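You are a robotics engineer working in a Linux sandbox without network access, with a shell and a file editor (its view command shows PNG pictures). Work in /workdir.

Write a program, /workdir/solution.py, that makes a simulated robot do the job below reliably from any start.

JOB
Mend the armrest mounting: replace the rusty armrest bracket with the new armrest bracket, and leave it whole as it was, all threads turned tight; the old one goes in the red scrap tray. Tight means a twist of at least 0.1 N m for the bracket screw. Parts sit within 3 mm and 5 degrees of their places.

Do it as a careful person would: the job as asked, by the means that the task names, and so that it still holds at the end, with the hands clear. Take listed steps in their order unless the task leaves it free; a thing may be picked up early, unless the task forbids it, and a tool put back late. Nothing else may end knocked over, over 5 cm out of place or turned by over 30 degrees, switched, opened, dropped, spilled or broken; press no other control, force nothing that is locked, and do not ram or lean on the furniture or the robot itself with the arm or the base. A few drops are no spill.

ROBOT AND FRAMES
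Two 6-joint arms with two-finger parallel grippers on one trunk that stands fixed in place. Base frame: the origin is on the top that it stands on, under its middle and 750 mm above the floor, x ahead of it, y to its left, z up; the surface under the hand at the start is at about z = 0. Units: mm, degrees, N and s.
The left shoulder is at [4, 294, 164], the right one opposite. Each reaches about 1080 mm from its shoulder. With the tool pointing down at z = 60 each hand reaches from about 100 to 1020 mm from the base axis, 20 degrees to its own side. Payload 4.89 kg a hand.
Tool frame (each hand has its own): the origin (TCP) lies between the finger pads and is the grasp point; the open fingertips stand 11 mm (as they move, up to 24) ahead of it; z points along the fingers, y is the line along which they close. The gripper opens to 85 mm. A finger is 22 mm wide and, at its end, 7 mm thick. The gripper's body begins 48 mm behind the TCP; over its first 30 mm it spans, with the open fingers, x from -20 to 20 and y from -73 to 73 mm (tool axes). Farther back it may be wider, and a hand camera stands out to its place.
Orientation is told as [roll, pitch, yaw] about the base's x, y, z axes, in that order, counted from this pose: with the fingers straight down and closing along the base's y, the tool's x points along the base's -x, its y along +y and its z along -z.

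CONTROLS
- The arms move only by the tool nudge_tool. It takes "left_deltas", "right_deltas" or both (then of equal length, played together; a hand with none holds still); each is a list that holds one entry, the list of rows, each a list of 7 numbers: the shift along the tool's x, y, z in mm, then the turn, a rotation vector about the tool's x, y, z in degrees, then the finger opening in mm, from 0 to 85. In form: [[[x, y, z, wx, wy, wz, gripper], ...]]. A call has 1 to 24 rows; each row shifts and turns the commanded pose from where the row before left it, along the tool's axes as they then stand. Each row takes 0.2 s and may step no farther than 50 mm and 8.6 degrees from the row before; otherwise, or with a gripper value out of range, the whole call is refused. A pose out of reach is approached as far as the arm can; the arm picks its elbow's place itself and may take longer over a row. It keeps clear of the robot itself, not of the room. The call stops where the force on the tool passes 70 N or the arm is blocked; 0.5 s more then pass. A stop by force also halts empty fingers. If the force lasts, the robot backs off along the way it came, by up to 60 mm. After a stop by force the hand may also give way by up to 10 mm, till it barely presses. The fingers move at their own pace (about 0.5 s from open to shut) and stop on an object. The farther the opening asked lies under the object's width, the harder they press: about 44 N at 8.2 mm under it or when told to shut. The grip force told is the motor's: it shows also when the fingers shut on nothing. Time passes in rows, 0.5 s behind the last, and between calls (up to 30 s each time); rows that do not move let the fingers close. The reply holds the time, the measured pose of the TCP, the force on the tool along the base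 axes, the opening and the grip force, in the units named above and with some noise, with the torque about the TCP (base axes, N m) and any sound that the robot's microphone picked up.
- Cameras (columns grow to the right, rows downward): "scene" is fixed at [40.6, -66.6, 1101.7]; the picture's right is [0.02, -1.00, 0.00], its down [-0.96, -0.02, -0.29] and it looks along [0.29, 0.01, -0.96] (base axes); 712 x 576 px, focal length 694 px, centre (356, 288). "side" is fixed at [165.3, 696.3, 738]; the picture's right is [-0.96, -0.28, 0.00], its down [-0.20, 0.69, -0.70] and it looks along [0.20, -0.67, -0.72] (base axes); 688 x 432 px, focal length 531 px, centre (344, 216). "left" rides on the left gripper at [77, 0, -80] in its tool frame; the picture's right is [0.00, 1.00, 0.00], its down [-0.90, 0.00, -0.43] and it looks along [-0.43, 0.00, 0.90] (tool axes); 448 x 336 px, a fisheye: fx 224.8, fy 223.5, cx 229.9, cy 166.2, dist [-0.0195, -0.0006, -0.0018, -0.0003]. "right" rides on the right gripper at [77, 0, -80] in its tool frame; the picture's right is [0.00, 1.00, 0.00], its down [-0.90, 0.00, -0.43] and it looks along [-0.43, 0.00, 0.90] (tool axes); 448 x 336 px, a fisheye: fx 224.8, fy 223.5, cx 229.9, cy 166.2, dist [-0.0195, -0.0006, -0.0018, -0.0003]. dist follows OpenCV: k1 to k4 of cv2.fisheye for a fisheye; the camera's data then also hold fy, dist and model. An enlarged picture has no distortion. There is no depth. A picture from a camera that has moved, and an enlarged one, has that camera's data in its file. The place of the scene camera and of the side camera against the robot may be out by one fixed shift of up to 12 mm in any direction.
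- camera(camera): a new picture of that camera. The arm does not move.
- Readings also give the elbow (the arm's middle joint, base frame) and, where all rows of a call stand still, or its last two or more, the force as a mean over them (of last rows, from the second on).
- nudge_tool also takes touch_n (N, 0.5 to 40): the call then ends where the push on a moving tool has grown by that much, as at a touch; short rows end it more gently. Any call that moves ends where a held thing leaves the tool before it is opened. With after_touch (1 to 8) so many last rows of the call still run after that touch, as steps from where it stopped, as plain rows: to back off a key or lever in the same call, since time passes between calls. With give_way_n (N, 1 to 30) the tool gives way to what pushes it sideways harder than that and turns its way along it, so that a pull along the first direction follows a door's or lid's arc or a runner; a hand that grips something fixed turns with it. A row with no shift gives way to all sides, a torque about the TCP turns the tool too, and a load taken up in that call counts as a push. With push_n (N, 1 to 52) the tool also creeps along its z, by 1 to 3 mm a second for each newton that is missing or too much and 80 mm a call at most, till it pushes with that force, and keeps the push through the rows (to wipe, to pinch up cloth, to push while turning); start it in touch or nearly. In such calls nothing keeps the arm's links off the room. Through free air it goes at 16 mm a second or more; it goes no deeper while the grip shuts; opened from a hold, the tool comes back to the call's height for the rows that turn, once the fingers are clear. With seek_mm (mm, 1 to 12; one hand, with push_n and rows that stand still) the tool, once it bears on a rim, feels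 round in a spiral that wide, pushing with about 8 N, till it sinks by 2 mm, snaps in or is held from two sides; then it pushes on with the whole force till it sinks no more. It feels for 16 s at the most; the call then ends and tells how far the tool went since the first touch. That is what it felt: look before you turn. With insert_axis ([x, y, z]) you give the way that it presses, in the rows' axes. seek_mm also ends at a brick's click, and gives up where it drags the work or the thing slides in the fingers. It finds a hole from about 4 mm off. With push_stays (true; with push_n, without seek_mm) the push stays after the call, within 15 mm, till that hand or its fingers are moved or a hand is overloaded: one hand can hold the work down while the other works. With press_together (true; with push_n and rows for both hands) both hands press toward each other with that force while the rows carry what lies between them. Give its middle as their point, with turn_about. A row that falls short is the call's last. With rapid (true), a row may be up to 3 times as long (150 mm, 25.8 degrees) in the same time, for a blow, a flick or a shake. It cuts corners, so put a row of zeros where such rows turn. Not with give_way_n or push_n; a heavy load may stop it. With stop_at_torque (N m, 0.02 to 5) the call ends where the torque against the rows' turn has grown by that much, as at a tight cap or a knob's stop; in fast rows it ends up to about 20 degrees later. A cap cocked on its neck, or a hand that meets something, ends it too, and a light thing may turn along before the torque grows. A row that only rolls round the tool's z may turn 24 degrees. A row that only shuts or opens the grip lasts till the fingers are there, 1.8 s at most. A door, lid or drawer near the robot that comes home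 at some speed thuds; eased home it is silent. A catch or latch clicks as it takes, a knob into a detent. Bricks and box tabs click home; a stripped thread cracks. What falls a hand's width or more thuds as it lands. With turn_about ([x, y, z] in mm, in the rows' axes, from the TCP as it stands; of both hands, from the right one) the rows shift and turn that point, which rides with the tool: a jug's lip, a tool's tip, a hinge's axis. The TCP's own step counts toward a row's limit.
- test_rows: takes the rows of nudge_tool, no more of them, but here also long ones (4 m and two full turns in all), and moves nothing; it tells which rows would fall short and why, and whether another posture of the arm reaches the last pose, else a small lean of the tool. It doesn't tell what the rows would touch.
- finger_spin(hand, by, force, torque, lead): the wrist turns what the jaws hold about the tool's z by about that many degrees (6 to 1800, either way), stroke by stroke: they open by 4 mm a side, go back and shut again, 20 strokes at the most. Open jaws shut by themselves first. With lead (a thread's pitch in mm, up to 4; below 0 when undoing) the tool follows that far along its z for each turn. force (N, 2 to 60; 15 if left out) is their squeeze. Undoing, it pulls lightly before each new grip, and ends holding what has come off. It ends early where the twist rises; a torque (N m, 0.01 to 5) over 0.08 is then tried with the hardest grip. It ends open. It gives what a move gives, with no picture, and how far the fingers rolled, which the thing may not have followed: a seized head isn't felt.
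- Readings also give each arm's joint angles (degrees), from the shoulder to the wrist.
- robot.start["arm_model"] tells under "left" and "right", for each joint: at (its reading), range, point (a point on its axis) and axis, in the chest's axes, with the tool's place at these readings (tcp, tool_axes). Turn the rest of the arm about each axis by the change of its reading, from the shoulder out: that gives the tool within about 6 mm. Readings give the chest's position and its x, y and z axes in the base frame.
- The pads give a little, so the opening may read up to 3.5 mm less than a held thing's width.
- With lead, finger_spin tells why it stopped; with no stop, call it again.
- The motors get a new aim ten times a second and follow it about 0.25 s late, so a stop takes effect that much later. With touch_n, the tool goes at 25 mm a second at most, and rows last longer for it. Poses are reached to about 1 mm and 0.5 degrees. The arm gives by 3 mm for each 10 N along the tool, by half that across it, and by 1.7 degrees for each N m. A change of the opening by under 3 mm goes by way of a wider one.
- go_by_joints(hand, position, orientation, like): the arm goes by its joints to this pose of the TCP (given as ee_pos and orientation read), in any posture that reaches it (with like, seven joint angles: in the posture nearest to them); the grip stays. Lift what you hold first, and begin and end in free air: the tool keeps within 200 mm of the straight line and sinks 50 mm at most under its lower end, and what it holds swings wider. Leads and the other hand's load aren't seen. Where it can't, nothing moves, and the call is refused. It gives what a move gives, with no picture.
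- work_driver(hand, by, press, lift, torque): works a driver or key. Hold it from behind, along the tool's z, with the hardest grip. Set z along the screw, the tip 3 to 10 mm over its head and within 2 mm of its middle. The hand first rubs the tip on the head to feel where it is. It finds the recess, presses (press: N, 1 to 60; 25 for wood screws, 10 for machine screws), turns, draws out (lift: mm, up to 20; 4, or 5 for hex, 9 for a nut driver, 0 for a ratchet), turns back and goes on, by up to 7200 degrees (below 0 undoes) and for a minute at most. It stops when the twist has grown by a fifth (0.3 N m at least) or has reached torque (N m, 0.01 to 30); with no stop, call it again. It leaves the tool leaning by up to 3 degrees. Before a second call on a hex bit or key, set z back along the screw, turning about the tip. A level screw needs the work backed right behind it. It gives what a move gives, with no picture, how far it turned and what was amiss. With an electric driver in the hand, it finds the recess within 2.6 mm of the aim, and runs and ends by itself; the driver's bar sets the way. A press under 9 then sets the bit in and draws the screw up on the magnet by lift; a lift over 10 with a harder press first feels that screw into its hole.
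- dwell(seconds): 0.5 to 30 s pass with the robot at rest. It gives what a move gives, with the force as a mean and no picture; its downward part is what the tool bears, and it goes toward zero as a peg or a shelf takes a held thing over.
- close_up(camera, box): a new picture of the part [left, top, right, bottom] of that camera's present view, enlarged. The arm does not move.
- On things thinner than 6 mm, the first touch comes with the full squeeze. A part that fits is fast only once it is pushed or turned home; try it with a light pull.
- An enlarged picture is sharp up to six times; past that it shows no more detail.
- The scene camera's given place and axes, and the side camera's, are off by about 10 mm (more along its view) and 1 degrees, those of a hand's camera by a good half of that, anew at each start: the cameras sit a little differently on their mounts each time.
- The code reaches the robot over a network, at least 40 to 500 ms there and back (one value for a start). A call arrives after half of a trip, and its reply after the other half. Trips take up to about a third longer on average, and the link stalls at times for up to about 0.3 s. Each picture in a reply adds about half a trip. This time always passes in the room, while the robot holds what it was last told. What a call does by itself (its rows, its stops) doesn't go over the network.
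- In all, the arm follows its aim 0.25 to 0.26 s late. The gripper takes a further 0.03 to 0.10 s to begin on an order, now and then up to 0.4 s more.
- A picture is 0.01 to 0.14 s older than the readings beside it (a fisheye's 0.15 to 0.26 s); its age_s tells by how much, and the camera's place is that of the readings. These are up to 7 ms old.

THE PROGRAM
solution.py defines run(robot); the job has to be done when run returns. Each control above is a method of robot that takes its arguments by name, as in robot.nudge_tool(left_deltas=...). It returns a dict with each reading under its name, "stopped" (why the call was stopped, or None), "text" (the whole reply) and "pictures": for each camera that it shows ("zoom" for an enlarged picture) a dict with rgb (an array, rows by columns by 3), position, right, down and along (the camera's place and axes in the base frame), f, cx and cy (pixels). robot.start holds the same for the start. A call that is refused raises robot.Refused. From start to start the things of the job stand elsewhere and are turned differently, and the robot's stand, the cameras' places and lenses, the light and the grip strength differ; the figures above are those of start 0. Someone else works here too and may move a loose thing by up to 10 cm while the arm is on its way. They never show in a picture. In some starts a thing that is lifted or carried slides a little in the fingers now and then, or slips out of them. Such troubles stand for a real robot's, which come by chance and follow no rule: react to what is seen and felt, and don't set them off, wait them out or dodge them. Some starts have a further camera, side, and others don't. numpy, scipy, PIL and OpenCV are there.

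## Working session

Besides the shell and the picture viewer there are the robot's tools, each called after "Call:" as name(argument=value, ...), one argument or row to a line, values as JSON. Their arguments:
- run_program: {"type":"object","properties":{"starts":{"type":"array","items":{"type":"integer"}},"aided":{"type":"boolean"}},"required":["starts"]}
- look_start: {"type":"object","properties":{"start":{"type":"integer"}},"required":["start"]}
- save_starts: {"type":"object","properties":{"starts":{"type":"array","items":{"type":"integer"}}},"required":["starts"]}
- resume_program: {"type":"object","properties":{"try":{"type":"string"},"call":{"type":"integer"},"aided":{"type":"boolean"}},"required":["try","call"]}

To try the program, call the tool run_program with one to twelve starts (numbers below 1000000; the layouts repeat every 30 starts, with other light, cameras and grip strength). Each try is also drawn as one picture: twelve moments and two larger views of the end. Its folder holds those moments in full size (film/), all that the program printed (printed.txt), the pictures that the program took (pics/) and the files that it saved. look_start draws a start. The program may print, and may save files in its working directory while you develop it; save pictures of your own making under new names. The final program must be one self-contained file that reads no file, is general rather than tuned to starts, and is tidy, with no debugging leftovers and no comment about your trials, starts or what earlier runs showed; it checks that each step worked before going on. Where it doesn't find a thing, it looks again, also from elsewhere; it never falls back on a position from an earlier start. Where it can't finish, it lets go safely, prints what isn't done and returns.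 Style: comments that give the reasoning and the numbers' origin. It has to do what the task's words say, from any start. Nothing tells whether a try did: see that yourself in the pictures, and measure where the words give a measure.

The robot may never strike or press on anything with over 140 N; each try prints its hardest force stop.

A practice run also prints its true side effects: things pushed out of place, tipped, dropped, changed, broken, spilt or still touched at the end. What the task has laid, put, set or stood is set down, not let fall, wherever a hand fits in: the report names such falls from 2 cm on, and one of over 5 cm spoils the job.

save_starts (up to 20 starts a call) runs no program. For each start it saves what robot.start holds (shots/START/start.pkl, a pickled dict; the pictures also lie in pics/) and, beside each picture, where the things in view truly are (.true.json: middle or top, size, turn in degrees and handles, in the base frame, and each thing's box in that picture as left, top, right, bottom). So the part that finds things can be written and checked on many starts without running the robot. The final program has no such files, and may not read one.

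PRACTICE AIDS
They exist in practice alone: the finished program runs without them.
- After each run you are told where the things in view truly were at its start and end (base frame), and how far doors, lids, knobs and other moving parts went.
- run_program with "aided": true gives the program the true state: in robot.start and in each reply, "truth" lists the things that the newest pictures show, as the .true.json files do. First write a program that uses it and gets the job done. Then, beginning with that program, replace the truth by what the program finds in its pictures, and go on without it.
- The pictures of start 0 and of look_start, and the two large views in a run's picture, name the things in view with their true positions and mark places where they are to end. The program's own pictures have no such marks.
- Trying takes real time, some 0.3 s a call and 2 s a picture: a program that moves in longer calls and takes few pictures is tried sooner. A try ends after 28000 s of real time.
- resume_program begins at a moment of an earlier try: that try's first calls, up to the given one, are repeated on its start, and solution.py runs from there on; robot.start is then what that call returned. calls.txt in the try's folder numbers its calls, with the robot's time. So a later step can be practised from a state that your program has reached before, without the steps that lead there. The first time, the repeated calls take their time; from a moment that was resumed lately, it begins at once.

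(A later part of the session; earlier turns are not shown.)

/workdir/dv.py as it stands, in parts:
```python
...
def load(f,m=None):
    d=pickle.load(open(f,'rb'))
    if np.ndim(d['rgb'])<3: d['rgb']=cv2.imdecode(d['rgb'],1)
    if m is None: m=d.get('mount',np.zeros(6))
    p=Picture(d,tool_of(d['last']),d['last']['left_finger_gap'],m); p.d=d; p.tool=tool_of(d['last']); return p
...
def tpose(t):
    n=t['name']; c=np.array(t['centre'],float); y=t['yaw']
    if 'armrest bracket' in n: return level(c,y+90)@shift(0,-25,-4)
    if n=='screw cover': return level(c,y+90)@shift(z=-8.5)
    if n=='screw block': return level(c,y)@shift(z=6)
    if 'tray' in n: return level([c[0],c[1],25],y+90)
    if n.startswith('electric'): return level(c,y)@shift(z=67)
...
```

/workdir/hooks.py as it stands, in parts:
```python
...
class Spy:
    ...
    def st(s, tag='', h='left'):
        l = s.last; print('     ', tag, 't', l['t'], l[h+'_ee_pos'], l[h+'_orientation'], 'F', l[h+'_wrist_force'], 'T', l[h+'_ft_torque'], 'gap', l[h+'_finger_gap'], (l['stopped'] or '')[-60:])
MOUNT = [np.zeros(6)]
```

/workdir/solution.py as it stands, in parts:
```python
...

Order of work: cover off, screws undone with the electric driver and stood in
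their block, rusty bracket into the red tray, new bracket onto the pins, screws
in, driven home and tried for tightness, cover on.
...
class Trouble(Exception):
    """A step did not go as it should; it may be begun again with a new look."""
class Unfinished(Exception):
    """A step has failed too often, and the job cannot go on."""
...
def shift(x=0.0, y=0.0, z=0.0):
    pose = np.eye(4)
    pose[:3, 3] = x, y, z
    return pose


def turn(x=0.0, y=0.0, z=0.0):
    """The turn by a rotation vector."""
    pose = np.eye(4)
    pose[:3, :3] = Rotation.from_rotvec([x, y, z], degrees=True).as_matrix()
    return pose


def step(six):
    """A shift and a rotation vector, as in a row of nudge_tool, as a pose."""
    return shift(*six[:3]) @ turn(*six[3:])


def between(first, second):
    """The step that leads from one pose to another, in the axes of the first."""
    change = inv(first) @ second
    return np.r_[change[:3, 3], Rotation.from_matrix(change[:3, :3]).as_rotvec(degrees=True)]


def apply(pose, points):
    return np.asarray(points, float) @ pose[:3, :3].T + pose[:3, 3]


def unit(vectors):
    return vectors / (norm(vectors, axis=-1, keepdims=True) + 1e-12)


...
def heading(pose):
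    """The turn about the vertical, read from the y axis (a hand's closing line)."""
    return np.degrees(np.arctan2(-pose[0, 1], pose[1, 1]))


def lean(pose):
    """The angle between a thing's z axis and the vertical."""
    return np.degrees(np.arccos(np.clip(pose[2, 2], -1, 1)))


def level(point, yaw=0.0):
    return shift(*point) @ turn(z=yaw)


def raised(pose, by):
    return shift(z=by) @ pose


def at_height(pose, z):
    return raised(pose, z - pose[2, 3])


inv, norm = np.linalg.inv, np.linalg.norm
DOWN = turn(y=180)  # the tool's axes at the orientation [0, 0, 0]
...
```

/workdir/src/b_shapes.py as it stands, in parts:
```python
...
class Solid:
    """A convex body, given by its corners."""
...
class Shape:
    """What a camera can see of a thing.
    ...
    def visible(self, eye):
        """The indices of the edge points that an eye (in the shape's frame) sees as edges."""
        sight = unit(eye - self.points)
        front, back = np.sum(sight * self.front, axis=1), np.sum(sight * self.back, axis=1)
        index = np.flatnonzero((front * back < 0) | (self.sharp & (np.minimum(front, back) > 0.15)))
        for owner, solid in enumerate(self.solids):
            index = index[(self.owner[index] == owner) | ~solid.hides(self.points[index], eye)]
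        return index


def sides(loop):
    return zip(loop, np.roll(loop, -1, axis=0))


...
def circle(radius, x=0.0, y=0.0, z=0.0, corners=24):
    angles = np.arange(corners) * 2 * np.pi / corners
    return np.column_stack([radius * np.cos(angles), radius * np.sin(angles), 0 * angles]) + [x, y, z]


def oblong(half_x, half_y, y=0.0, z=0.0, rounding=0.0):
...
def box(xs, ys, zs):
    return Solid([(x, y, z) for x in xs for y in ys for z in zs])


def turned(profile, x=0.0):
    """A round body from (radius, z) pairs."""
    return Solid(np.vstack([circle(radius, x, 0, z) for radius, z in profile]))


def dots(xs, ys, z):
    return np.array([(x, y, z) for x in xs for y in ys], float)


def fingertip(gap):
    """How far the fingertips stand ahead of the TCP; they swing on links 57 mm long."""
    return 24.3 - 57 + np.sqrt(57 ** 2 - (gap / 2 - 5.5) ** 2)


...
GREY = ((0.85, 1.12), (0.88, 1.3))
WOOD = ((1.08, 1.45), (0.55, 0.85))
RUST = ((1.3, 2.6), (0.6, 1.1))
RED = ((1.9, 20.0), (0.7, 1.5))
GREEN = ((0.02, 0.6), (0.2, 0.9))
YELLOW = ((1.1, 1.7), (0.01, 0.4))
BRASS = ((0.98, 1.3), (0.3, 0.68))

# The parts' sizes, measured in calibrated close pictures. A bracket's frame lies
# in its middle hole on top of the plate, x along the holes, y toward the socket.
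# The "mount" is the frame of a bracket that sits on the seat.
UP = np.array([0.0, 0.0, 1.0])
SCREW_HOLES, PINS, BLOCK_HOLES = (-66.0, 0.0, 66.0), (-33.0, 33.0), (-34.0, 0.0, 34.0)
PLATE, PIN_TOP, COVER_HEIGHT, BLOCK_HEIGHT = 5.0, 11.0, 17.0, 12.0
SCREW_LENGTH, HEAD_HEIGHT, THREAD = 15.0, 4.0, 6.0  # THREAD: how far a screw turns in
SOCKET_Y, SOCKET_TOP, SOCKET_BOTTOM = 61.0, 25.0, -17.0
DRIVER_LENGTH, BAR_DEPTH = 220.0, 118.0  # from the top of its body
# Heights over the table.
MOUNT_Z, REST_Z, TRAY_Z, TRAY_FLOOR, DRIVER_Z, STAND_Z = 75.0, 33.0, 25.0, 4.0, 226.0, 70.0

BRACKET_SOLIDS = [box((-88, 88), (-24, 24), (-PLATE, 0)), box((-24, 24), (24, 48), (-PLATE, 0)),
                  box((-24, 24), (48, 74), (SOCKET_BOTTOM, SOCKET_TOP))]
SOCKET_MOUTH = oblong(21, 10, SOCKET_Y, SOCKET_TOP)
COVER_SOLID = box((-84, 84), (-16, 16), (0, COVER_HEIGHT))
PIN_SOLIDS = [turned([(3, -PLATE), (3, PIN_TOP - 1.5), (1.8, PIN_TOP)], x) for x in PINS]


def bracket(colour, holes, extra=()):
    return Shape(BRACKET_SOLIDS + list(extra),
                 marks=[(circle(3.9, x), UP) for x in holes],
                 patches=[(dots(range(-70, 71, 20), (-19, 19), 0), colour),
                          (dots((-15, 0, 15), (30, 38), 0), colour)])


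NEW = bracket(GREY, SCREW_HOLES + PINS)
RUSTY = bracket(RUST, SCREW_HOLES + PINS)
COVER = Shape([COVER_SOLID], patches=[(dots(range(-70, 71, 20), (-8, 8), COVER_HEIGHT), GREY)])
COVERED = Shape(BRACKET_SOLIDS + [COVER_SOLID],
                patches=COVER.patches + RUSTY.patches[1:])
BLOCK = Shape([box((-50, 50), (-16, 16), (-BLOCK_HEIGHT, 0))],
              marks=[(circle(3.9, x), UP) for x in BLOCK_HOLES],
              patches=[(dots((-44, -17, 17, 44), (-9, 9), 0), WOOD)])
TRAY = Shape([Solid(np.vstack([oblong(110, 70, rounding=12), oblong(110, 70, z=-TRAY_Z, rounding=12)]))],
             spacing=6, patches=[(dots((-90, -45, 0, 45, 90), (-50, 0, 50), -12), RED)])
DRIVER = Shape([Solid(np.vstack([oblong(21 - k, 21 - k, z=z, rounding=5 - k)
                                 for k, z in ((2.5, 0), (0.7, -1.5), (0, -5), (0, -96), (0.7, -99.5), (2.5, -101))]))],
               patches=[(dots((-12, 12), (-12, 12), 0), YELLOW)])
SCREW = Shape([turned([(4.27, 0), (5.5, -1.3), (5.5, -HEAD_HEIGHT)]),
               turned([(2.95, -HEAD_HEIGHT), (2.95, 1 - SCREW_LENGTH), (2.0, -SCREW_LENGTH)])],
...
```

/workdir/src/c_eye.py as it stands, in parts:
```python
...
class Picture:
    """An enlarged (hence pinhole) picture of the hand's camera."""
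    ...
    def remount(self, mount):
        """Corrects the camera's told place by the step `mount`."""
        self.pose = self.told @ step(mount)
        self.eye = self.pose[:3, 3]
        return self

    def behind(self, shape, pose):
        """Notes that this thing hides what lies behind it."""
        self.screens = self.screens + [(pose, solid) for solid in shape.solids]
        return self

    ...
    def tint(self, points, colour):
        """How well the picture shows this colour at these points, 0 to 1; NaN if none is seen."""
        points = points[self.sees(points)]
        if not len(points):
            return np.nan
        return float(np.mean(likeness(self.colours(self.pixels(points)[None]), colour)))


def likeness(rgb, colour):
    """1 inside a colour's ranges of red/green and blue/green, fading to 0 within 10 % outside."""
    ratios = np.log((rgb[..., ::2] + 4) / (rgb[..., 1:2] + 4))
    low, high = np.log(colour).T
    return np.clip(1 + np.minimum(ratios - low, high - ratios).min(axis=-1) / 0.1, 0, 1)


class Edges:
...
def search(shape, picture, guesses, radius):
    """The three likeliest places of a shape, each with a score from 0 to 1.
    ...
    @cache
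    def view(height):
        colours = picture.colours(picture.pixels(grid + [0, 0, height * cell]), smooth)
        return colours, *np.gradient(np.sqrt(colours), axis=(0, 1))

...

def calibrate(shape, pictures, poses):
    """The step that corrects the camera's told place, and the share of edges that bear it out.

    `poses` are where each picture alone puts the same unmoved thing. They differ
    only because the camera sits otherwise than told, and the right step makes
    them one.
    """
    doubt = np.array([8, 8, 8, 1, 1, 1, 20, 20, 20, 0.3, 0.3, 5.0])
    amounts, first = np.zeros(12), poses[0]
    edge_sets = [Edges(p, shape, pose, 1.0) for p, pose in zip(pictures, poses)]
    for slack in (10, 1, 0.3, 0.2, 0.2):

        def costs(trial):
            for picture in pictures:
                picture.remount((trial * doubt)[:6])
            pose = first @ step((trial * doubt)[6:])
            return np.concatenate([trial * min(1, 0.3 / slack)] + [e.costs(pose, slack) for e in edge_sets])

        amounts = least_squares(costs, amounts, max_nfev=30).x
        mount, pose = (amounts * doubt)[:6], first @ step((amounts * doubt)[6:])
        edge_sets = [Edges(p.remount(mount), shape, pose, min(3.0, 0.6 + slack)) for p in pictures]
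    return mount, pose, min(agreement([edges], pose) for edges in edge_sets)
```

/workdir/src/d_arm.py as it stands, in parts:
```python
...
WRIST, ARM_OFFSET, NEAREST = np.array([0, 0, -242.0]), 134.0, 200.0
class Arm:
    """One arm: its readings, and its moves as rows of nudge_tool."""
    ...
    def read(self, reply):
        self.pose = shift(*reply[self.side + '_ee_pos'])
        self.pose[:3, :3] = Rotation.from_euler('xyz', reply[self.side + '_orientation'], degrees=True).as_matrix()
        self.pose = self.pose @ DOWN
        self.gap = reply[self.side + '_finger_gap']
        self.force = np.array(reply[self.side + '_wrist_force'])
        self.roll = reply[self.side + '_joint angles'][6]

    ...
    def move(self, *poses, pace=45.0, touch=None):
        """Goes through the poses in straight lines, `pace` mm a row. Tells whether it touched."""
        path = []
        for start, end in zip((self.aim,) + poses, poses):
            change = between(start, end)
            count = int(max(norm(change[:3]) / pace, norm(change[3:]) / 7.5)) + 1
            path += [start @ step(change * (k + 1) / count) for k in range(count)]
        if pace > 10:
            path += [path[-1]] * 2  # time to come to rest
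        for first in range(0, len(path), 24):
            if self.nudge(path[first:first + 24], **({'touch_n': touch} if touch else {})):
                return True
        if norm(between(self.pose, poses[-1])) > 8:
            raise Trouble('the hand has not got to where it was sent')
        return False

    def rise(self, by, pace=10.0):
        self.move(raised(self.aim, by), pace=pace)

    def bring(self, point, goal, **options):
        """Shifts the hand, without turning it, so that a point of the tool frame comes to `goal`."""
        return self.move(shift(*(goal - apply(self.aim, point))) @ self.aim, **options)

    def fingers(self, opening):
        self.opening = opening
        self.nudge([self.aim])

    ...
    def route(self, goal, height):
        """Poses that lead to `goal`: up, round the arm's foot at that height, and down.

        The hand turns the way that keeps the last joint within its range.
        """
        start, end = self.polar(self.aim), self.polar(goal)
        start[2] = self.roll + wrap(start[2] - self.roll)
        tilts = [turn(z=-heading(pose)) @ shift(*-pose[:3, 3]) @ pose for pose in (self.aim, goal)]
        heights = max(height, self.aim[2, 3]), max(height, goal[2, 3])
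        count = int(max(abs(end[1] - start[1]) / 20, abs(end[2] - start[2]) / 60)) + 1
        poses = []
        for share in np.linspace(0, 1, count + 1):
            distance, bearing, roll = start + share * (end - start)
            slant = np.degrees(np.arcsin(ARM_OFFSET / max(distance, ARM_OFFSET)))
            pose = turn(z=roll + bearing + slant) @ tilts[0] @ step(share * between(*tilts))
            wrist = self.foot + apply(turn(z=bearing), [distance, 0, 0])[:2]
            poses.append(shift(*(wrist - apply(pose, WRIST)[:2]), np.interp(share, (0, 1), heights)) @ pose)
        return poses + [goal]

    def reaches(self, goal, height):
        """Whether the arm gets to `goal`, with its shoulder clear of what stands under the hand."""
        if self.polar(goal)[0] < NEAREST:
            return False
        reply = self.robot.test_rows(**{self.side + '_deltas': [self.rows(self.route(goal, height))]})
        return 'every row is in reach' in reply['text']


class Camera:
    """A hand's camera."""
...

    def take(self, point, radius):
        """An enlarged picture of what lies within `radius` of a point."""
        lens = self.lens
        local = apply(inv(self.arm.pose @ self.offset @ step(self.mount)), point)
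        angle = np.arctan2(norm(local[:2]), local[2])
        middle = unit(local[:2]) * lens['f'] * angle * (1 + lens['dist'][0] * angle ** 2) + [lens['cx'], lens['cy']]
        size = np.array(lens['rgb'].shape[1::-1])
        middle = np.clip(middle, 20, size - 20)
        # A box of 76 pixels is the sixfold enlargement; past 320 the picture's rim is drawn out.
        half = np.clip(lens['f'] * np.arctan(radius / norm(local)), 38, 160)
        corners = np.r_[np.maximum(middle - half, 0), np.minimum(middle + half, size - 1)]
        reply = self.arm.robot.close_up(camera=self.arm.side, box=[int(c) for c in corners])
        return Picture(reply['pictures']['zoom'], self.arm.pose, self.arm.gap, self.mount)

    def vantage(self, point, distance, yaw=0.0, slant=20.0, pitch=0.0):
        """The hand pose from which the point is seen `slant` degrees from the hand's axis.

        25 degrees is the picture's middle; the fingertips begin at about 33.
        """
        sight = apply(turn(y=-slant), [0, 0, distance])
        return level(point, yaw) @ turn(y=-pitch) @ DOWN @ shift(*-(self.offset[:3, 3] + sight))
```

```bash
cd /workdir; python3 - <<'E'
s=open('src/b_shapes.py').read()
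a=s.index("# The parts' sizes")
s=s[:a]+'''# The parts' sizes, measured in calibrated close pictures. A bracket's frame lies
# in its middle hole on top of the plate, x along the holes, y toward the socket.
# The "mount" is the frame of a bracket that sits on the seat. The cover's frame
# lies in its open underside, that of any other thing in the middle of its top.
UP = np.array([0.0, 0.0, 1.0])
SCREW_HOLES, PIN_HOLES, BLOCK_HOLES = (-66.0, 0.0, 66.0), (-33.0, 33.0), (-34.0, 0.0, 34.0)
PLATE, PIN_TOP, COVER_HEIGHT, BLOCK_HEIGHT, BLOCK_BORE = 5.0, 11.0, 17.0, 12.0, 7.5
SCREW_LENGTH, HEAD_HEIGHT, THREAD = 15.0, 4.0, 6.0  # THREAD: how far a screw turns in
SOCKET_Y, SOCKET_TOP, SOCKET_BOTTOM = 61.0, 25.0, -17.0
DRIVER_LENGTH, BAR_DEPTH, STAND_BORE = 220.0, 118.0, 64.0
# Heights over the table.
MOUNT_Z, SEAT_Z, REST_Z, TRAY_Z, TRAY_FLOOR, DRIVER_Z, STAND_Z = 75.0, 70.0, 33.0, 25.0, 4.0, 226.0, 70.0
# On a flat top a bracket lies on its plate's far edge and its socket: 12 mm in 72.
LYING = shift(z=8.9) @ turn(x=9.5)

BRACKET_SOLIDS = [box((-88, 88), (-24, 24), (-PLATE, 0)), box((-24, 24), (24, 48), (-PLATE, 0)),
                  box((-24, 24), (48, 74), (SOCKET_BOTTOM, SOCKET_TOP))]


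def bracket(colour):
    return Shape(BRACKET_SOLIDS, marks=[(circle(3.9, x), UP) for x in SCREW_HOLES + PIN_HOLES],
                 patches=[(dots(range(-70, 71, 20), (-19, 19), 0), colour),
                          (dots((-15, 0, 15), (30, 38), 0), colour)])


def driver():
    """A yellow body with a black cross on top and a black pad on two sides, its nose and its shaft."""
    rings = [(5.5 * (1 - np.sin(a)), 5.5 * (1 - np.cos(a))) for a in np.radians([0, 30, 60, 85])]
    body = Solid(np.vstack([oblong(20.7 - inset, 20.7 - inset, z=z, rounding=5.51 - inset)
                            for inset, depth in rings for z in (0.3 - depth, depth - 108.3)]))
    cross = np.vstack([apply(turn(z=90 * k), [(5, -1, 0.4), (5, 1, 0.4), (1, 1, 0.4)]) for k in range(4)])
    pad = np.array([(21.1, 12.85, -30), (21.1, -12.85, -30), (21.1, -12.85, -102), (21.1, 12.85, -102)])
    return Shape([body, turned([(14, -108), (14, -124), (5, -134)]), turned([(3.2, -134), (3.2, -208)])],
                 marks=[(cross, UP)] + [(pad * [side, 1, 1], np.array([side, 0, 0])) for side in (-1, 1)],
                 patches=[(dots((-12, 12), (-12, 12), 0), YELLOW)])


NEW, RUSTY, DRIVER = bracket(GREY), bracket(RUST), driver()
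COVER = Shape([box((-84, 84), (-16, 16), (0, COVER_HEIGHT))],
              patches=[(dots(range(-70, 71, 20), (-8, 8), COVER_HEIGHT), GREY)])
COVERED = Shape(BRACKET_SOLIDS + COVER.solids, patches=COVER.patches + RUSTY.patches[1:])
# The bare seat shows its two pins, and three threaded inserts in patches of bare wood.
BARE = Shape([turned([(3, -PLATE), (3, PIN_TOP - 1.5), (1.8, PIN_TOP)], x) for x in PIN_HOLES],
             marks=[(circle(radius, x, z=-PLATE), UP) for x in SCREW_HOLES for radius in (3.6, 5.1)], spacing=2,
             patches=[(np.vstack([circle(8, x, z=-PLATE, corners=4) for x in SCREW_HOLES]), WOOD),
                      (dots((-45, -22, 22, 45), (-8, 8), -PLATE), GREY)])
BLOCK = Shape([box((-50, 50), (-16, 16), (-BLOCK_HEIGHT, 0))], marks=[(circle(3.9, x), UP) for x in BLOCK_HOLES],
              patches=[(dots((-44, -17, 17, 44), (-9, 9), 0), WOOD)])
TRAY = Shape([Solid(np.vstack([oblong(110, 70, z=z, rounding=12) for z in (0, -TRAY_Z)]))], spacing=6,
             patches=[(dots((-90, -45, 0, 45, 90), (-50, 0, 50), -12), RED)])
# The stand's frame lies in the electric driver's hole.
STAND = Shape([box((-53, 137), (-35, 35), (-STAND_Z, 0))], marks=[(circle(5.3), UP)], spacing=4,
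              patches=[(dots((-40, -20, 20), (-22, 0, 22), 0), WOOD)])
SCREW = Shape([turned([(4.27, 0), (5.5, -1.3), (5.5, -HEAD_HEIGHT)]),
               turned([(2.95, -HEAD_HEIGHT), (2.95, 1 - SCREW_LENGTH), (2.0, -SCREW_LENGTH)])],
              marks=[(circle(4.27), UP)], spacing=1, patches=[(circle(3.8, corners=8), BRASS)])
'''
s=s.replace("np.minimum(front, back) > 0.15","np.minimum(front, back) > 0.1")
open('src/b_shapes.py','w').write(s)

s=open('src/d_arm.py').read()
a=s.index("    def take(self"); b=s.index("    def vantage")
s=s[:a]+'''    def take(self, points, margin=0.0):
        """An enlarged picture of these points and `margin` mm round them."""
        lens = self.lens
        local = apply(inv(self.arm.pose @ self.offset @ step(self.mount)), np.atleast_2d(points))
        angle = np.arctan2(norm(local[:, :2], axis=1), local[:, 2])[:, None]
        pixels = unit(local[:, :2]) * lens['f'] * angle * (1 + lens['dist'][0] * angle ** 2) + [lens['cx'], lens['cy']]
        extra = lens['f'] * np.arctan(margin / norm(local, axis=1))[:, None]
        size = np.array(lens['rgb'].shape[1::-1]) - 1
        low, high = np.clip([(pixels - extra).min(axis=0), (pixels + extra).max(axis=0)], 0, size)
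        # A box of 76 pixels is the sixfold enlargement; past 340 the picture's rim is drawn out.
        half = np.clip((high - low) / 2, 38, 170)
        middle = np.clip((low + high) / 2, half, size - half)
        corners = [int(c) for c in np.r_[middle - half, middle + half]]
        reply = self.arm.robot.close_up(camera=self.arm.side, box=corners)
        return Picture(reply['pictures']['zoom'], self.arm.pose, self.arm.gap, self.mount)

'''+s[b:]
s=s.replace("path += [path[-1]] * 2  # time to come to rest","path.append(path[-1])  # time to come to rest")
s=s.replace("np.clip((high - low) / 2, 38, 170)","np.clip((high - low) / 2, 38, [170, 165])").replace("past 340","past 330")
s=s.replace("heights = max(height, self.aim[2, 3]), max(height, goal[2, 3])","height = max(height, self.aim[2, 3], goal[2, 3])").replace("np.interp(share, (0, 1), heights))","height)")
open('src/d_arm.py','w').write(s)

s=open('src/c_eye.py').read()
s=s.replace('''    def view(height):
        colours = picture.colours(picture.pixels(grid + [0, 0, height * cell]), smooth)
''','''    def view(height):
        colours = picture.colours(picture.pixels(grid + [0, 0, height * cell]), smooth)
''')
s=s.replace('''def calibrate(''','''def locate(shape, picture, guesses, radius, doubt):
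    """The shape's pose near the guesses, or None if its edges and colours do not show there."""
    results = []
    for guess, _ in search(shape, picture, guesses, radius):
        pose, share = fit(shape, [picture], guess, doubt, min(3.0, shape.radius / 35))
        tints = [picture.tint(apply(pose, points), colour) for points, colour in shape.patches]
        if not any(tint < 0.4 for tint in tints):
            results.append((share, pose))
        if share > 0.75 and results:
            break
    share, pose = max(results, key=lambda result: result[0], default=(0, None))
    return pose if share > 0.5 else None


def calibrate(''')
open('src/c_eye.py','w').write(s)
E
cat > src/e_handler.py <<'E'


# ------------------------------------------------- finding, taking, setting down

class Thing:
    """A thing of the job and its last known pose.

    rests: the heights and tilts at which it may lie. yaws: its headings that look different.
    """

    def __init__(self, name, shape, rests, yaws=(-180, 180)):
        self.name, self.shape, self.yaws = name, shape, yaws
        self.rests = [shift(z=rest) if np.isscalar(rest) else rest for rest in rests]
        self.pose = None

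    def guesses(self, place):
        """Every way in which it may lie at a place, so finely turned that its ends are within 3 mm."""
        reach = norm(self.shape.points[:, :2], axis=1).max()
        return [level([*place, 0], yaw) @ rest for rest in self.rests
                for yaw in np.arange(*self.yaws, np.degrees(6 / reach))]


# Places over which the camera looks round: the arm's half of the table, then its rim.
LOOKOUTS = ((300, 200), (300, -30), (300, 430), (480, 100), (480, 330), (480, -150), (250, -200))


class Handler:
    """The left arm with its camera."""

    def __init__(self, robot):
        self.arm = Arm(robot, 'left')
        self.camera = Camera(self.arm)
        self.load = None  # the thing in the fingers,
        self.grip = None  # its pose in the tool frame,
        self.width = 0.0  # and its width between them

    def screens(self):
        """Shapes and poses of things that hide parts of others."""
        return []

    def height(self):
        """The TCP's height at which hand and load pass 12 mm over the highest part of the work."""
        depth = apply(self.grip, self.load.shape.points)[:, 2].max() if self.load else 0
        return MOUNT_Z + SOCKET_TOP + 12 + max(depth + 12, 28)

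    def go(self, goal):
        if norm(goal[:2, 3] - self.arm.aim[:2, 3]) < 25 and norm(between(self.arm.aim, goal)[3:]) < 15:
            self.arm.move(goal, pace=20)
        else:
            self.arm.move(*self.arm.route(goal, self.height()), pace=30 if self.load else 45)

    def reachable(self, goals):
        """The first of these hand poses that the arm gets to."""
        for goal in goals:
            if self.arm.reaches(goal, self.height()):
                return goal
        raise Trouble('it is out of reach')

    def look(self, points, margin):
        picture = self.camera.take(points, margin)
        for shape, pose in self.screens():
            picture.behind(shape, pose)
        return picture.behind(self.load.shape, self.arm.pose @ self.grip) if self.load else picture

    def look_round(self, place):
        """A wide picture from high over a place."""
        self.go(self.reachable(level([place[0] + out, place[1], 420]) @ DOWN for out in (60, 130, 200)))
        return self.look([*place, 0], 320)

    def sightings(self, thing, pictures):
        """Likely poses of a thing in wide pictures, best first."""
        found = []
        for picture in pictures:
            sight, height = picture.pose[:3, 2], thing.rests[0][2, 3]
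            middle = picture.eye + sight * (height - picture.eye[2]) / sight[2]
            found += search(thing.shape, picture, thing.guesses(middle[:2]), 0.55 * norm(middle - picture.eye))
        return [pose for pose, score in sorted(found, key=lambda hit: -hit[1]) if score > 0.3]

    def whereabouts(self, thing):
        """Poses at which to look for a thing: its last one, then what wide looks show, ever farther off."""
        places = list(LOOKOUTS)
        if thing.pose is not None:
            yield thing.pose
            last = thing.pose[:2, 3]
            places = [last] + sorted(places, key=lambda place: norm(last - place))
        for place in places:
            yield from self.sightings(thing, [self.look_round(place)])[:2]

    def measure(self, thing, guess, radius=16):
        """The thing's pose from a close picture, or None if it is not near `guess`."""
        picture = self.look(apply(guess, thing.shape.points), radius)
        loose = len(thing.rests) > 1
        return locate(thing.shape, picture, [guess @ turn(z=yaw) for yaw in range(-6, 7, 2)], radius,
                      [3, 3, 3 * loose, 3 * loose, 3 * loose, 3])

    def find(self, thing, vantage):
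        """Measures where a thing is now, from the hand pose that `vantage` gives for it."""
        for guess in self.whereabouts(thing):
            try:
                goal = vantage(guess)
            except Trouble:
                continue
            self.go(goal)
            pose = self.measure(thing, guess)
            if pose is not None:
                thing.pose = pose
                return pose
        raise Unfinished(f'the {thing.name} was not found within reach')

    def survey(self, thing, distance=200.0):
        """Finds a thing from straight above."""
        def vantage(pose):
            return self.reachable(self.camera.vantage(pose[:3, 3], distance, 0, slant) for slant in (18, 5, -8))
        return self.find(thing, vantage)

    def pick(self, thing, grasps, width, hover):
        """Finds a thing, grips it by the first of `grasps` (in its frame) within reach, and lifts it."""
        def grasp(pose):
            return self.reachable(pose @ candidate for candidate in grasps)

        self.arm.opening = width + 20
        pose = self.find(thing, lambda guess: raised(grasp(guess), hover))
        self.seize(thing, grasp(pose), width)

    def seize(self, thing, grasp, width):
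        arm = self.arm
        arm.move(raised(grasp, 30), pace=20)
        if arm.move(raised(grasp, 10), pace=5, touch=12) or arm.move(grasp, pace=3, touch=8):
            if arm.pose[2, 3] > grasp[2, 3] + 2:
                raise Trouble(f'the fingers met something on the way to the {thing.name}')
        arm.fingers(0)
        if not width - 4 < arm.gap < width + 4:
            raise Trouble(f'the fingers shut to {arm.gap:.0f} mm, not on the {thing.name}')
        # The fingers bring the thing into their middle and square to their pads.
        grip = inv(arm.pose) @ thing.pose
        self.load, self.grip, self.width = thing, shift(y=-grip[1, 3]) @ grip, width

    def lift(self, by):
        """Draws the load straight up, at first gently, in case it is still fast."""
        if self.arm.move(raised(self.arm.aim, 15), pace=3, touch=25):
            raise Trouble(f'the {self.load.name} does not come free')
        self.arm.rise(by - 15, pace=15)

    def check_hold(self):
        """Notes it if the load has slipped out. Tells whether something is held."""
        if self.load and self.arm.gap < self.width - 5:
            self.load.pose, self.load = self.arm.pose @ self.grip, None
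        return self.load is not None

    def inspect(self):
        """Measures how the load sits in the fingers. It can only slide or swing between the pads."""
        name, shape, tool = self.load.name, self.load.shape, self.arm.pose
        if not self.check_hold():
            raise Trouble(f'the {name} has slipped out')
        pad = shift(z=fingertip(self.width) - 6)
        # A screw is too small for its size in the picture to tell its distance.
        small = shape is SCREW
        guesses = [tool @ shift(z=slide) @ pad @ turn(y=swing) @ inv(pad) @ self.grip
                   for slide in ([0] if small else [0, 4, 8]) for swing in range(-12, 13, 3 if small else 2)]
        picture = self.camera.take(apply(tool @ self.grip, shape.points), 6 if small else 14)
        pose = locate(shape, picture, guesses, 6 if small else 12, [1, 1, 0, 2, 3, 0] if small else [3] * 6)
        if pose is None:
            raise Trouble(f'the {name} does not show in the fingers as it should')
        self.grip = inv(tool) @ pose

    def set_down(self, goal, entry, slack, point=(0, 0, 0), force=4.0):
        """Lowers the load to the pose `goal` by touch and lets go.

        entry: how far over the goal it can first meet something. slack: by how much it may stop short.
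        point: the point of the load whose place matters most.
        """
        arm = self.arm
        self.go(raised(goal, entry + 12) @ inv(self.grip))
        self.inspect()
        arm.move(raised(goal, entry + 6) @ inv(self.grip), pace=5)
        held, place = apply(self.grip, point), apply(goal, point)
        arm.bring(held, place + (entry + 3) * UP, pace=3)
        if not arm.bring(held, place + (entry - 4) * UP, pace=1.2, touch=force):
            if not arm.move(raised(arm.aim, 2 - entry - slack - 4), pace=1.2 + entry / 25, touch=force):
                raise Trouble(f'the {self.load.name} met nothing where it was to go')
        short = apply(arm.pose, held)[2] - place[2]
        if short > slack:
            raise Trouble(f'the {self.load.name} stopped {short:.1f} mm short of its place')
        self.release(goal)

    def release(self, pose):
        self.load.pose, self.load = pose, None
        self.arm.fingers(min(85, self.width + 14))
        self.arm.rise(35)

    def persist(self, action, *arguments, tries=5):
        """Does a step, and begins it again after a trouble."""
        for _ in range(tries):
            try:
                return action(*arguments)
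            except Trouble as trouble:
                print('trouble:', trouble)
                last = trouble
                self.back_off()
        raise Unfinished(last)

    def back_off(self):
        try:
            if not self.check_hold():
                self.arm.fingers(max(self.arm.gap, self.width) + 10 if self.arm.gap < 70 else 85)
            self.arm.rise(30)
        except Trouble:
            self.check_hold()
E
cat > src/f_job.py <<'E'


# ----------------------------------------------------------------------- the job

def leaning(grasp, leans=(0, 10, 15, 20, 25)):
    """A grasp, then the same with the hand leant about its closing line, as near the arm's foot it must be."""
    return [grasp @ turn(y=angle) for angle in leans]


# Grasps, as hand poses in the thing's frame. The fingertips stop 2 to 3 mm over what lies under them.
COVER_GRASPS = leaning(shift(z=26) @ DOWN, (0,))
BRACKET_GRASPS = leaning(level([0, SOCKET_Y, 28], 90) @ DOWN, (0, -10, -15, -20, -25))
DRIVER_GRASPS = leaning(shift(z=-19) @ DOWN)
SCREW_GRASP = shift(z=18) @ DOWN
COVER_PARK = shift(40, -110, -PLATE)  # a free place on the seat, in the mount's frame
MEETING = level([420, 40, 449], 45)  # the driver's pose when the right hand comes to its bar
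RIGHT_PARK = level([480, -480, 400]) @ DOWN
LOOSE = HEAD_HEIGHT + THREAD  # the head's top over the plate, when the screw is not turned in
TIGHT = 0.13  # N m: the 0.1 asked for, and a margin for the reading's noise


class Job(Handler):

    def __init__(self, robot):
        super().__init__(robot)
        self.helper = Arm(robot, 'right')
        self.helper_camera = Camera(self.helper)
        lying = [raised(LYING, z) for z in (SEAT_Z, 0)]
        self.mount = Thing('armrest mounting', COVERED, [MOUNT_Z])
        self.cover = Thing('cover', COVER, [SEAT_Z, MOUNT_Z + 8, 0], (-90, 90))
        self.rusty = Thing('rusty bracket', RUSTY, [MOUNT_Z] + lying)
        self.new = Thing('new bracket', NEW, [REST_Z] + lying)
        self.block = Thing('screw block', BLOCK, [BLOCK_HEIGHT], (-180, 0))
        self.tray = Thing('red tray', TRAY, [TRAY_Z], (-90, 90))
        self.driver = Thing('electric driver', DRIVER, [DRIVER_Z], (-90, 90))
        self.stand = Thing("driver's stand", STAND, [STAND_Z], (-90, 90))
        self.screws = [Thing('screw', SCREW, []) for _ in SCREW_HOLES]
        # For each screw that stands in a hole: the thing with the hole, and the head's pose in its frame.
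        self.homes = {screw: (self.mount, shift(x, 0, HEAD_HEIGHT)) for screw, x in zip(self.screws, SCREW_HOLES)}
        self.first_way = None

    def screens(self):
        screens = [(SCREW, base.pose @ head) for base, head in self.homes.values() if base.pose is not None]
        return screens + ([(BARE, self.mount.pose)] if self.mount.shape in (RUSTY, NEW) else [])

    def steps(self):
        """The steps in their order: what each does, its method and that method's arguments."""
        yield 'the things found', self.get_bearings
        yield 'the cover taken off', self.cover_off
        yield 'the screws undone', self.drive_all, False
        for k, screw in enumerate(self.screws):
            yield f'screw {k + 1} taken out', self.move_screw, screw, self.block, shift(BLOCK_HOLES[k]), BLOCK_BORE
        yield 'the rusty bracket in the tray', self.scrap_rusty
        yield 'the new bracket on the pins', self.fit_new
        for k, screw in enumerate(self.screws):
            yield f'screw {k + 1} put in', self.move_screw, screw, self.mount, shift(SCREW_HOLES[k]), PLATE
        yield 'the screws driven home', self.drive_all, True
        for k, screw in enumerate(self.screws):
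            yield f'screw {k + 1} tight', self.tighten, screw
        yield 'the cover put on', self.cover_on

    # ------------------------------------------------------------ looking round

    def get_bearings(self):
        self.arm.opening = 60
        self.arm.move(at_height(self.arm.aim, 420))
        self.helper.move(at_height(self.helper.aim, RIGHT_PARK[2, 3]), RIGHT_PARK)
        pictures = [self.look_round(place) for place in LOOKOUTS[2::-1]]
        self.block.pose = next(iter(self.sightings(self.block, pictures)), None)
        self.calibrate()
        for thing in (self.mount, self.new, self.tray, self.driver):
            sightings = self.sightings(thing, [picture.remount(self.camera.mount) for picture in pictures])
            thing.pose = next(iter(sightings), None)

    def calibrate(self):
        """Learns how the camera sits on the hand, from looks at the block from several sides."""
        self.block.rests *= 2  # its height cannot be trusted before this
        middle = self.survey(self.block, 250)[:3, 3]
        self.block.rests = self.block.rests[:1]
        views = []
        # Yaw, pitch, distance and side step. The side steps lead away from the leaflet behind the block.
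        for yaw, pitch, distance, side in ((0, 0, 190, 0), (-80, 0, 210, -45), (-80, -20, 240, 0), (0, 20, 230, 50),
                                           (80, 0, 210, 45), (80, -20, 300, 0), (0, 0, 330, 0)):
            goal = self.camera.vantage(middle, distance, yaw, 25, pitch) @ shift(y=side)
            if self.arm.reaches(goal, 0):
                self.arm.move(*self.arm.route(goal, 0))
                picture = self.camera.take(middle, 78)
                pose = locate(BLOCK, picture, [self.block.pose @ turn(z=a) for a in range(-6, 7, 2)], 28,
                              [3, 3, 10, 0, 0, 3])
                views += [(picture, pose)] if pose is not None else []
        if len(views) < 5:
            raise Trouble('too few looks showed the screw block')
        mount, self.block.pose, share = calibrate(BLOCK, *zip(*views))
        if share < 0.6:
            raise Trouble('the looks at the screw block do not agree')
        self.camera.mount = mount

    # ---------------------------------------------------------------- the cover

    def beside(self, seat, offset):
        """A vantage for find(): the load is held at this offset from its seat, and leaves the view free."""
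        return lambda pose: pose @ shift(*offset) @ seat @ inv(self.grip)

    def cover_off(self):
        if self.cover.pose is None:
            self.cover.pose = self.survey(self.mount)
        if not self.load:
            self.pick(self.cover, COVER_GRASPS, 32, 40)
            self.lift(30)
        self.set_down(self.mount.pose @ COVER_PARK, 0, 8)
        self.mount.shape = RUSTY

    def cover_on(self):
        if not self.load:
            self.pick(self.cover, COVER_GRASPS, 32, 40)
            self.lift(30)
        mount = self.find(self.mount, self.beside(np.eye(4), (60, -65, 70)))
        self.set_down(mount, PIN_TOP, 4)
        pose = self.survey(self.cover, 180)
        miss = between(mount, pose)
        if norm(miss[:3]) > 2.5 or norm(miss[3:]) > 3:
            raise Trouble('the cover is not in its place')

    # ------------------------------------------------------------- the brackets

    def scrap_rusty(self):
        seats = [turn(z=yaw) @ shift(0, -33, TRAY_FLOOR - TRAY_Z) @ LYING for yaw in (0, 180)]
        if not self.load:
            tray = self.survey(self.tray, 340)
            grasps = [g for g in BRACKET_GRASPS if self.arm.reaches(tray @ seats[0] @ g, self.height())]
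            if self.rusty.pose is None:
                self.rusty.pose = self.mount.pose
            self.pick(self.rusty, grasps or BRACKET_GRASPS, 48, 45)
            self.lift(35)
        self.mount.shape = BARE
        seat = seats[not self.arm.reaches(self.tray.pose @ seats[0] @ inv(self.grip), self.height())]
        tray = self.find(self.tray, self.beside(seat, (0, 0, 150)))
        self.set_down(tray @ seat, TRAY_Z, 8)
        self.arm.rise(150, pace=45)
        inside = between(self.survey(self.tray, 340), self.measure(self.rusty, self.rusty.pose, 30))
        if abs(inside[0]) > 30 or abs(inside[1]) > 50:
            raise Trouble('the rusty bracket is not in the tray')

    def fit_new(self):
        if not self.load:
            self.pick(self.new, BRACKET_GRASPS, 48, 45)
            self.lift(35)
        mount = self.find(self.mount, self.beside(np.eye(4), (0, 50, 45)))
        self.set_down(mount, PIN_TOP + PLATE, 4, force=6)
        miss = between(mount, self.survey(self.new))
        if norm(miss[:3]) > 2.5 or norm(miss[3:]) > 3:
            raise Trouble('the new bracket is not in its place')
        self.mount.shape, self.mount.pose = NEW, at_height(level(self.new.pose[:3, 3], heading(self.new.pose)), MOUNT_Z)

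    # --------------------------------------------------------------- the screws

    def over_hole(self, base, hole):
        """Brings the fingers over a hole, and gives the hole's pose as seen from there."""
        def vantage(pose):
            return level(apply(pose @ hole, [0, 0, 55])) @ DOWN
        return level((self.find(base, vantage) @ hole)[:3, 3])

    def head_height(self, hole):
        """How high a screw's head stands over this hole, or None if none stands upright in it."""
        guess = raised(hole, 7)
        picture = self.camera.take(guess[:3, 3], 14)
        pose = locate(SCREW, picture, [guess], 6, [1, 1, 0, 0, 0, 0])
        if pose is None:
            return None
        # The head lies where the line of sight to it comes nearest to the hole's axis.
        sight = pose[:3, 3] - picture.eye
        head = picture.eye + sight * ((hole[:2, 3] - picture.eye[:2]) @ sight[:2]) / (sight[:2] @ sight[:2])
        return head[2] - hole[2, 3] if norm(head[:2] - hole[:2, 3]) < 2 else None

    def reach_screw(self, screw):
        """Looks at a screw in its hole and shuts the fingers on its head."""
        base, head = self.homes[screw]
        self.arm.opening = 24
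        hole = self.over_hole(base, at_height(head, 0))
        height = self.head_height(hole)
        if height is None:
            raise Trouble('the screw does not stand in its hole')
        if abs(height - head[2, 3]) < 2:
            height = head[2, 3]
        screw.pose = raised(hole, height)
        self.seize(screw, raised(hole, max(height, 7.2)) @ SCREW_GRASP, 11)
        return height

    def move_screw(self, screw, base, hole, depth):
        if not self.load:
            self.reach_screw(screw)
            self.lift(22)
            del self.homes[screw]
        top = shift(z=SCREW_LENGTH - depth)
        place = self.over_hole(base, hole)
        self.set_down(place @ top, depth, depth - 2.5, (0, 0, -SCREW_LENGTH), force=3)
        self.homes[screw] = base, hole @ top
        if self.head_height(place) is None:
            raise Trouble('the screw does not stand in its hole')

    def tighten(self, screw):
        self.reach_screw(screw)
        self.load = None
        stop = self.arm.spin(by=90, lead=1, torque=TIGHT)
        self.arm.fingers(24)
        self.arm.rise(30)
        if 'twist' not in stop:
            raise Trouble('the screw is not tight yet')

    # --------------------------------------------------------------- the driver

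    def drive_all(self, inward):
        self.persist(self.take_driver)
        self.persist(self.set_bar, inward)
        for screw in self.screws:
            self.persist(self.drive, screw, inward)
        if inward != self.first_way and inward:
            self.persist(self.set_bar, self.first_way)
        self.persist(self.return_driver)

    def take_driver(self):
        self.pick(self.driver, DRIVER_GRASPS, 42, 65)
        self.stand.pose = at_height(self.driver.pose, STAND_Z)
        self.lift(DRIVER_Z - 20)

    def return_driver(self):
        seat = shift(z=DRIVER_Z - STAND_Z)
        self.go(raised(self.stand.pose @ seat, DRIVER_Z - 20) @ inv(self.grip))
        stand = self.find(self.stand, self.beside(seat, (12, 0, STAND_BORE + 30)))
        self.set_down(stand @ seat, STAND_BORE, 8, (0, 0, -DRIVER_LENGTH), force=6)

    def set_bar(self, inward):
        """The right hand pushes the driver's bar across: with its green end in, it drives in."""
        helper = self.helper
        self.go(MEETING @ inv(self.grip))
        self.inspect()
        # The open fingers come level round the bar, 3 mm under its middle to stay clear of the body.
        fork = self.arm.pose @ self.grip @ shift(z=-BAR_DEPTH - 3) @ turn(y=-80) @ DOWN
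        ready = fork @ shift(z=-120)
        helper.move(shift(60, -60, 0) @ ready, ready)

        def drives_in():
            picture = self.helper_camera.take(fork[:3, 3], 50)
            pixel = norm(picture.eye - fork[:3, 3]) / picture.focal
            return np.sum(likeness(picture.rgb, GREEN) > 0.5) * pixel ** 2 < 35  # mm2; out, it shows some 100

        way = drives_in()
        if self.first_way is None:
            self.first_way = way
        if way != inward:
            helper.move(fork, pace=20)
            helper.move(fork @ shift(y=-21 if inward else 21), pace=1.5, touch=8)
            helper.move(fork, ready, pace=20)
            way = drives_in()
        helper.move(shift(60, -60, 0) @ ready, RIGHT_PARK)
        if way != inward:
            raise Trouble("the driver's bar has not gone across")

    def drive(self, screw, inward):
        """Sets the bit in a screw's recess and presses, which starts the motor, till the screw moves no more."""
        arm, head = self.arm, self.homes[screw][1]
        seat = head @ shift(z=DRIVER_LENGTH)
        mount = self.find(self.mount, self.beside(seat, (55, 0, 25)))
        self.go(raised(mount @ seat, 12) @ inv(self.grip))
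        self.inspect()
        arm.move(raised(mount @ seat, 7) @ inv(self.grip), pace=5)
        tip, top = apply(self.grip, [0, 0, -DRIVER_LENGTH]), (mount @ head)[:3, 3]
        arm.bring(tip, top + 3 * UP, pace=3)
        if not arm.bring(tip, top - 6 * UP, pace=1, touch=3):
            raise Trouble('the bit met no screw')
        heights = [apply(arm.pose, tip)[2]]
        for _ in range(6):
            arm.nudge([arm.aim] * 20, push_n=12, insert_axis=[float(c) for c in -arm.aim[2, :3]])
            heights.append(apply(arm.pose, tip)[2])
            if len(heights) > 2 and abs(heights[-1] - heights[-2]) < 0.6:
                break
        arm.rise(15, pace=5)
        goal = HEAD_HEIGHT if inward else LOOSE
        self.homes[screw] = self.mount, at_height(head, goal)


def run(robot):
    job = Job(robot)
    steps = list(job.steps())
    for done, (words, action, *arguments) in enumerate(steps):
        try:
            job.persist(action, *arguments)
        except Unfinished as reason:
            print('stopped:', reason)
            print('not done:', '; '.join(step[0] for step in steps[done:]))
            return
        print('done:', words)
    job.arm.move(at_height(job.arm.aim, 300))
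E
cat >> hooks.py <<'E'
SPY = [None]
NAMES = {id(v): k for k, v in list(globals().items()) if isinstance(v, Shape)}
def true_poses(shape):
    n = NAMES[id(shape)]; out = []
    for t in SPY[0].truth or []:
        if 'centre' not in t: continue
        c = np.array(t['centre'], float); y = t.get('yaw', 0); m = t['name']
        if (m == 'armrest bracket' and n == 'NEW') or (m == 'rusty armrest bracket' and n in ('RUSTY', 'COVERED')): out.append((c, (0, 25, 4), t))
        if m == 'screw cover' and n == 'COVER': out.append((c, (0, 0, 8.5), t))
        if m == 'screw block' and n == 'BLOCK': out.append((c, (0, 0, -6), t))
        if m == 'red scrap tray' and n == 'TRAY': out.append((c, (0, 0, -12.5), t))
        if m == 'tool block' and n == 'STAND': out.append((c, (42, 0, -35), t))
        if m == 'typist seat' and n == 'BARE': out.append((c, (0, -155, -32), t))
        if m == 'bracket screw' and n == 'SCREW': out.append((c, (0, 0, -7.5), t))
        if m == 'electric cross screwdriver shaft' and n == 'DRIVER' and t.get('pivot'): out.append((np.array(t['pivot'], float), (0, 0, -220), t))
    return out
_fit = fit; LASTFIT = []
def fit(*a, **k):
    r = _fit(*a, **k); LASTFIT.append(round(float(r[1]), 2)); return r
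_locate = locate; LOG = []
def locate(shape, picture, guesses, radius, doubt):
    LASTFIT.clear(); t0 = time.process_time(); pose = _locate(shape, picture, guesses, radius, doubt); n = NAMES[id(shape)]; s = SPY[0]
    LOG.append(dict(n=s.n, shape=n, pose=pose, guesses=guesses, radius=radius, doubt=doubt, screens=[(p, [k for k, v in globals().items() if isinstance(v, Shape) and so in v.solids][:1]) for p, so in picture.screens[5:]]))
    pickle.dump(LOG, open('log.pkl', 'wb'))
    ref = pose if pose is not None else guesses[len(guesses) // 2]; T = sorted(true_poses(shape), key=lambda o: norm(apply(ref, o[1]) - o[0]))
    e = 'err %s tilt %s/%.0f' % (apply(ref, T[0][1]) - T[0][0], T[0][2].get('tilt'), lean(ref)) if T else ''
    tints = [round(picture.tint(apply(ref, p), c), 1) for p, c in shape.patches]
    print('   p%03d' % s.n, n, 'OK' if pose is not None else 'NONE', ref[:3, 3], '%.1f' % heading(ref), LASTFIT, tints, e, 'cpu %.1f' % (time.process_time() - t0))
    return pose
_calibrate = calibrate
def calibrate(*a):
    r = _calibrate(*a); MOUNT[0] = r[0]; print('   calib', r[0], r[1][:3, 3], round(r[2], 2)); return r
_nudge = Arm.nudge
def nudge(self, poses, **o):
    try: r = _nudge(self, poses, **o)
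    except Trouble: SPY[0].st('STOP', self.side); raise
    if r or 'push_n' in o or (self.opening == 0 and len(poses) == 1): SPY[0].st('touch' if r else 'push' if o else 'grip', self.side)
    return r
Arm.nudge = nudge
_spin = Arm.spin
def spin(self, **a):
    r = _spin(self, **a); SPY[0].st('spin'); print('      ', [l for l in SPY[0].last['text'].split('\n') if l.startswith(('strokes', 'fingers'))]); return r
Arm.spin = spin
_release = Handler.release
def release(self, pose):
    print('      release: off', between(pose, self.arm.pose @ self.grip)); _release(self, pose)
Handler.release = release
_run = run
def run(robot):
    import builtins, io, traceback
    SPY[0] = Spy(robot); f = open('dev.txt', 'w'); P = builtins.print
    def pr(*a, **k):
        text = ' '.join(map(str, a))
        if not text.startswith(' '): text += '   [t %.0f, call %d]' % (SPY[0].last['t'], SPY[0].calls)
        P(text, file=f, flush=True)
        if not text.startswith((' ', 'done')): P(text[:170])
    globals()['print'] = pr
    try: _run(SPY[0])
    except Exception: pr(traceback.format_exc()); raise
E
cat > mk.sh <<'E'
#!/bin/sh
cd /workdir; if [ "$1" = final ]; then cat src/[a-f]_*.py > solution.py; else cat src/[a-f]_*.py hooks.py > solution.py; fi; python3 -m pyflakes solution.py 2>/dev/null; python3 -c "import solution" && wc -l solution.py
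E
chmod +x mk.sh; ./mk.sh; python3 -c "
from solution import *
print(DRIVER_GRASPS[3][:3,2], apply(DRIVER_GRASPS[3],WRIST), apply(BRACKET_GRASPS[2],WRIST), (turn(y=-15)@DOWN)[:3,2])"
```

```text
1230 solution.py
[-0.3  0.  -0.9] [ 82.8   0.  208.4] [ -0.   -1.6 261.8] [ 0.3  0.  -1. ]
```

Call:
run_program(
  starts=[4],
  aided=true,
)

```text
start 4: the program ran to its end; ended at 139 s after 94 calls; force stops 0; side effects: none; picture: runs/024_start4/film.png
truly, at the start (base frame, mm): armrest bracket middle [323.0, 178.0, 37.0], turned -82.0 degrees; armrest bracket middle [405.0, -330.0, 79.0], turned 90.0 degrees; screw cover middle [405.0, 5.0, 84.0], turned -90.0 degrees; screw cover middle [405.0, -305.0, 84.0], turned -90.0 degrees; rusty armrest bracket middle [405.0, 30.0, 79.0], turned -90.0 degrees; scrap top [349.0, 358.0, 4.0], turned -85.0 degrees; seat leaflet middle [606.0, 354.0, 133.0], turned -89.0 degrees; cross screwdriver middle [422.0, 529.0, 101.0], turned -11.0 degrees; typist seat middle [405.0, -150.0, 43.0], turned -90.0 degrees; electric cross screwdriver middle [340.0, 546.0, 159.0], turned -11.0 degrees; screw block middle [465.0, 190.0, 6.0], turned -90.0 degrees; way bar (green end pushed in: it drives in; red: o middle [341.0, 550.0, 108.0], slid to -5.0 (shut -5.0, open 5.0); tool block middle [382.0, 537.0, 35.0], turned -11.0 degrees; red scrap tray middle [349.0, 358.0, 13.0], turned -85.0 degrees; electric cross screwdriver shaft middle [340.0, 545.0, 55.0], turned to 0.0 degrees (shut 0.0, open 360.0)
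truly, at the end (base frame, mm): armrest bracket middle [323.0, 178.0, 37.0], turned -82.0 degrees; armrest bracket middle [405.0, -330.0, 79.0], turned 90.0 degrees; bracket screw middle [339.0, 5.0, 72.0], turned -90.0 degrees; bracket screw middle [405.0, 5.0, 72.0], turned -90.0 degrees; bracket screw middle [471.0, 5.0, 72.0], turned -90.0 degrees; screw cover middle [445.0, -105.0, 79.0], turned -90.0 degrees; screw cover middle [405.0, -305.0, 84.0], turned -90.0 degrees; rusty armrest bracket middle [405.0, 30.0, 79.0], turned -90.0 degrees; scrap top [349.0, 358.0, 4.0], turned -85.0 degrees; typist seat middle [405.0, -150.0, 43.0], turned -90.0 degrees
truly, parts that move: way bar (green end pushed in: it drives in; red: o slides from -5 (shut) to 5 (open) mm: -5 at the start, -5 to -5 on the way, -5 at the end; electric cross screwdriver shaft turns from 0 (shut) to 360 (open) degrees: 0 at the start, 0 to 0 on the way, 0 at the end
stopped: the electric driver was not found within reach   [t 138, call 94]
not done: the screws undone; screw 1 taken out; screw 2 taken out; screw 3 taken out; the rusty bracket in the tray; the new bracket on the pins; screw 1 put in; screw 2
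```

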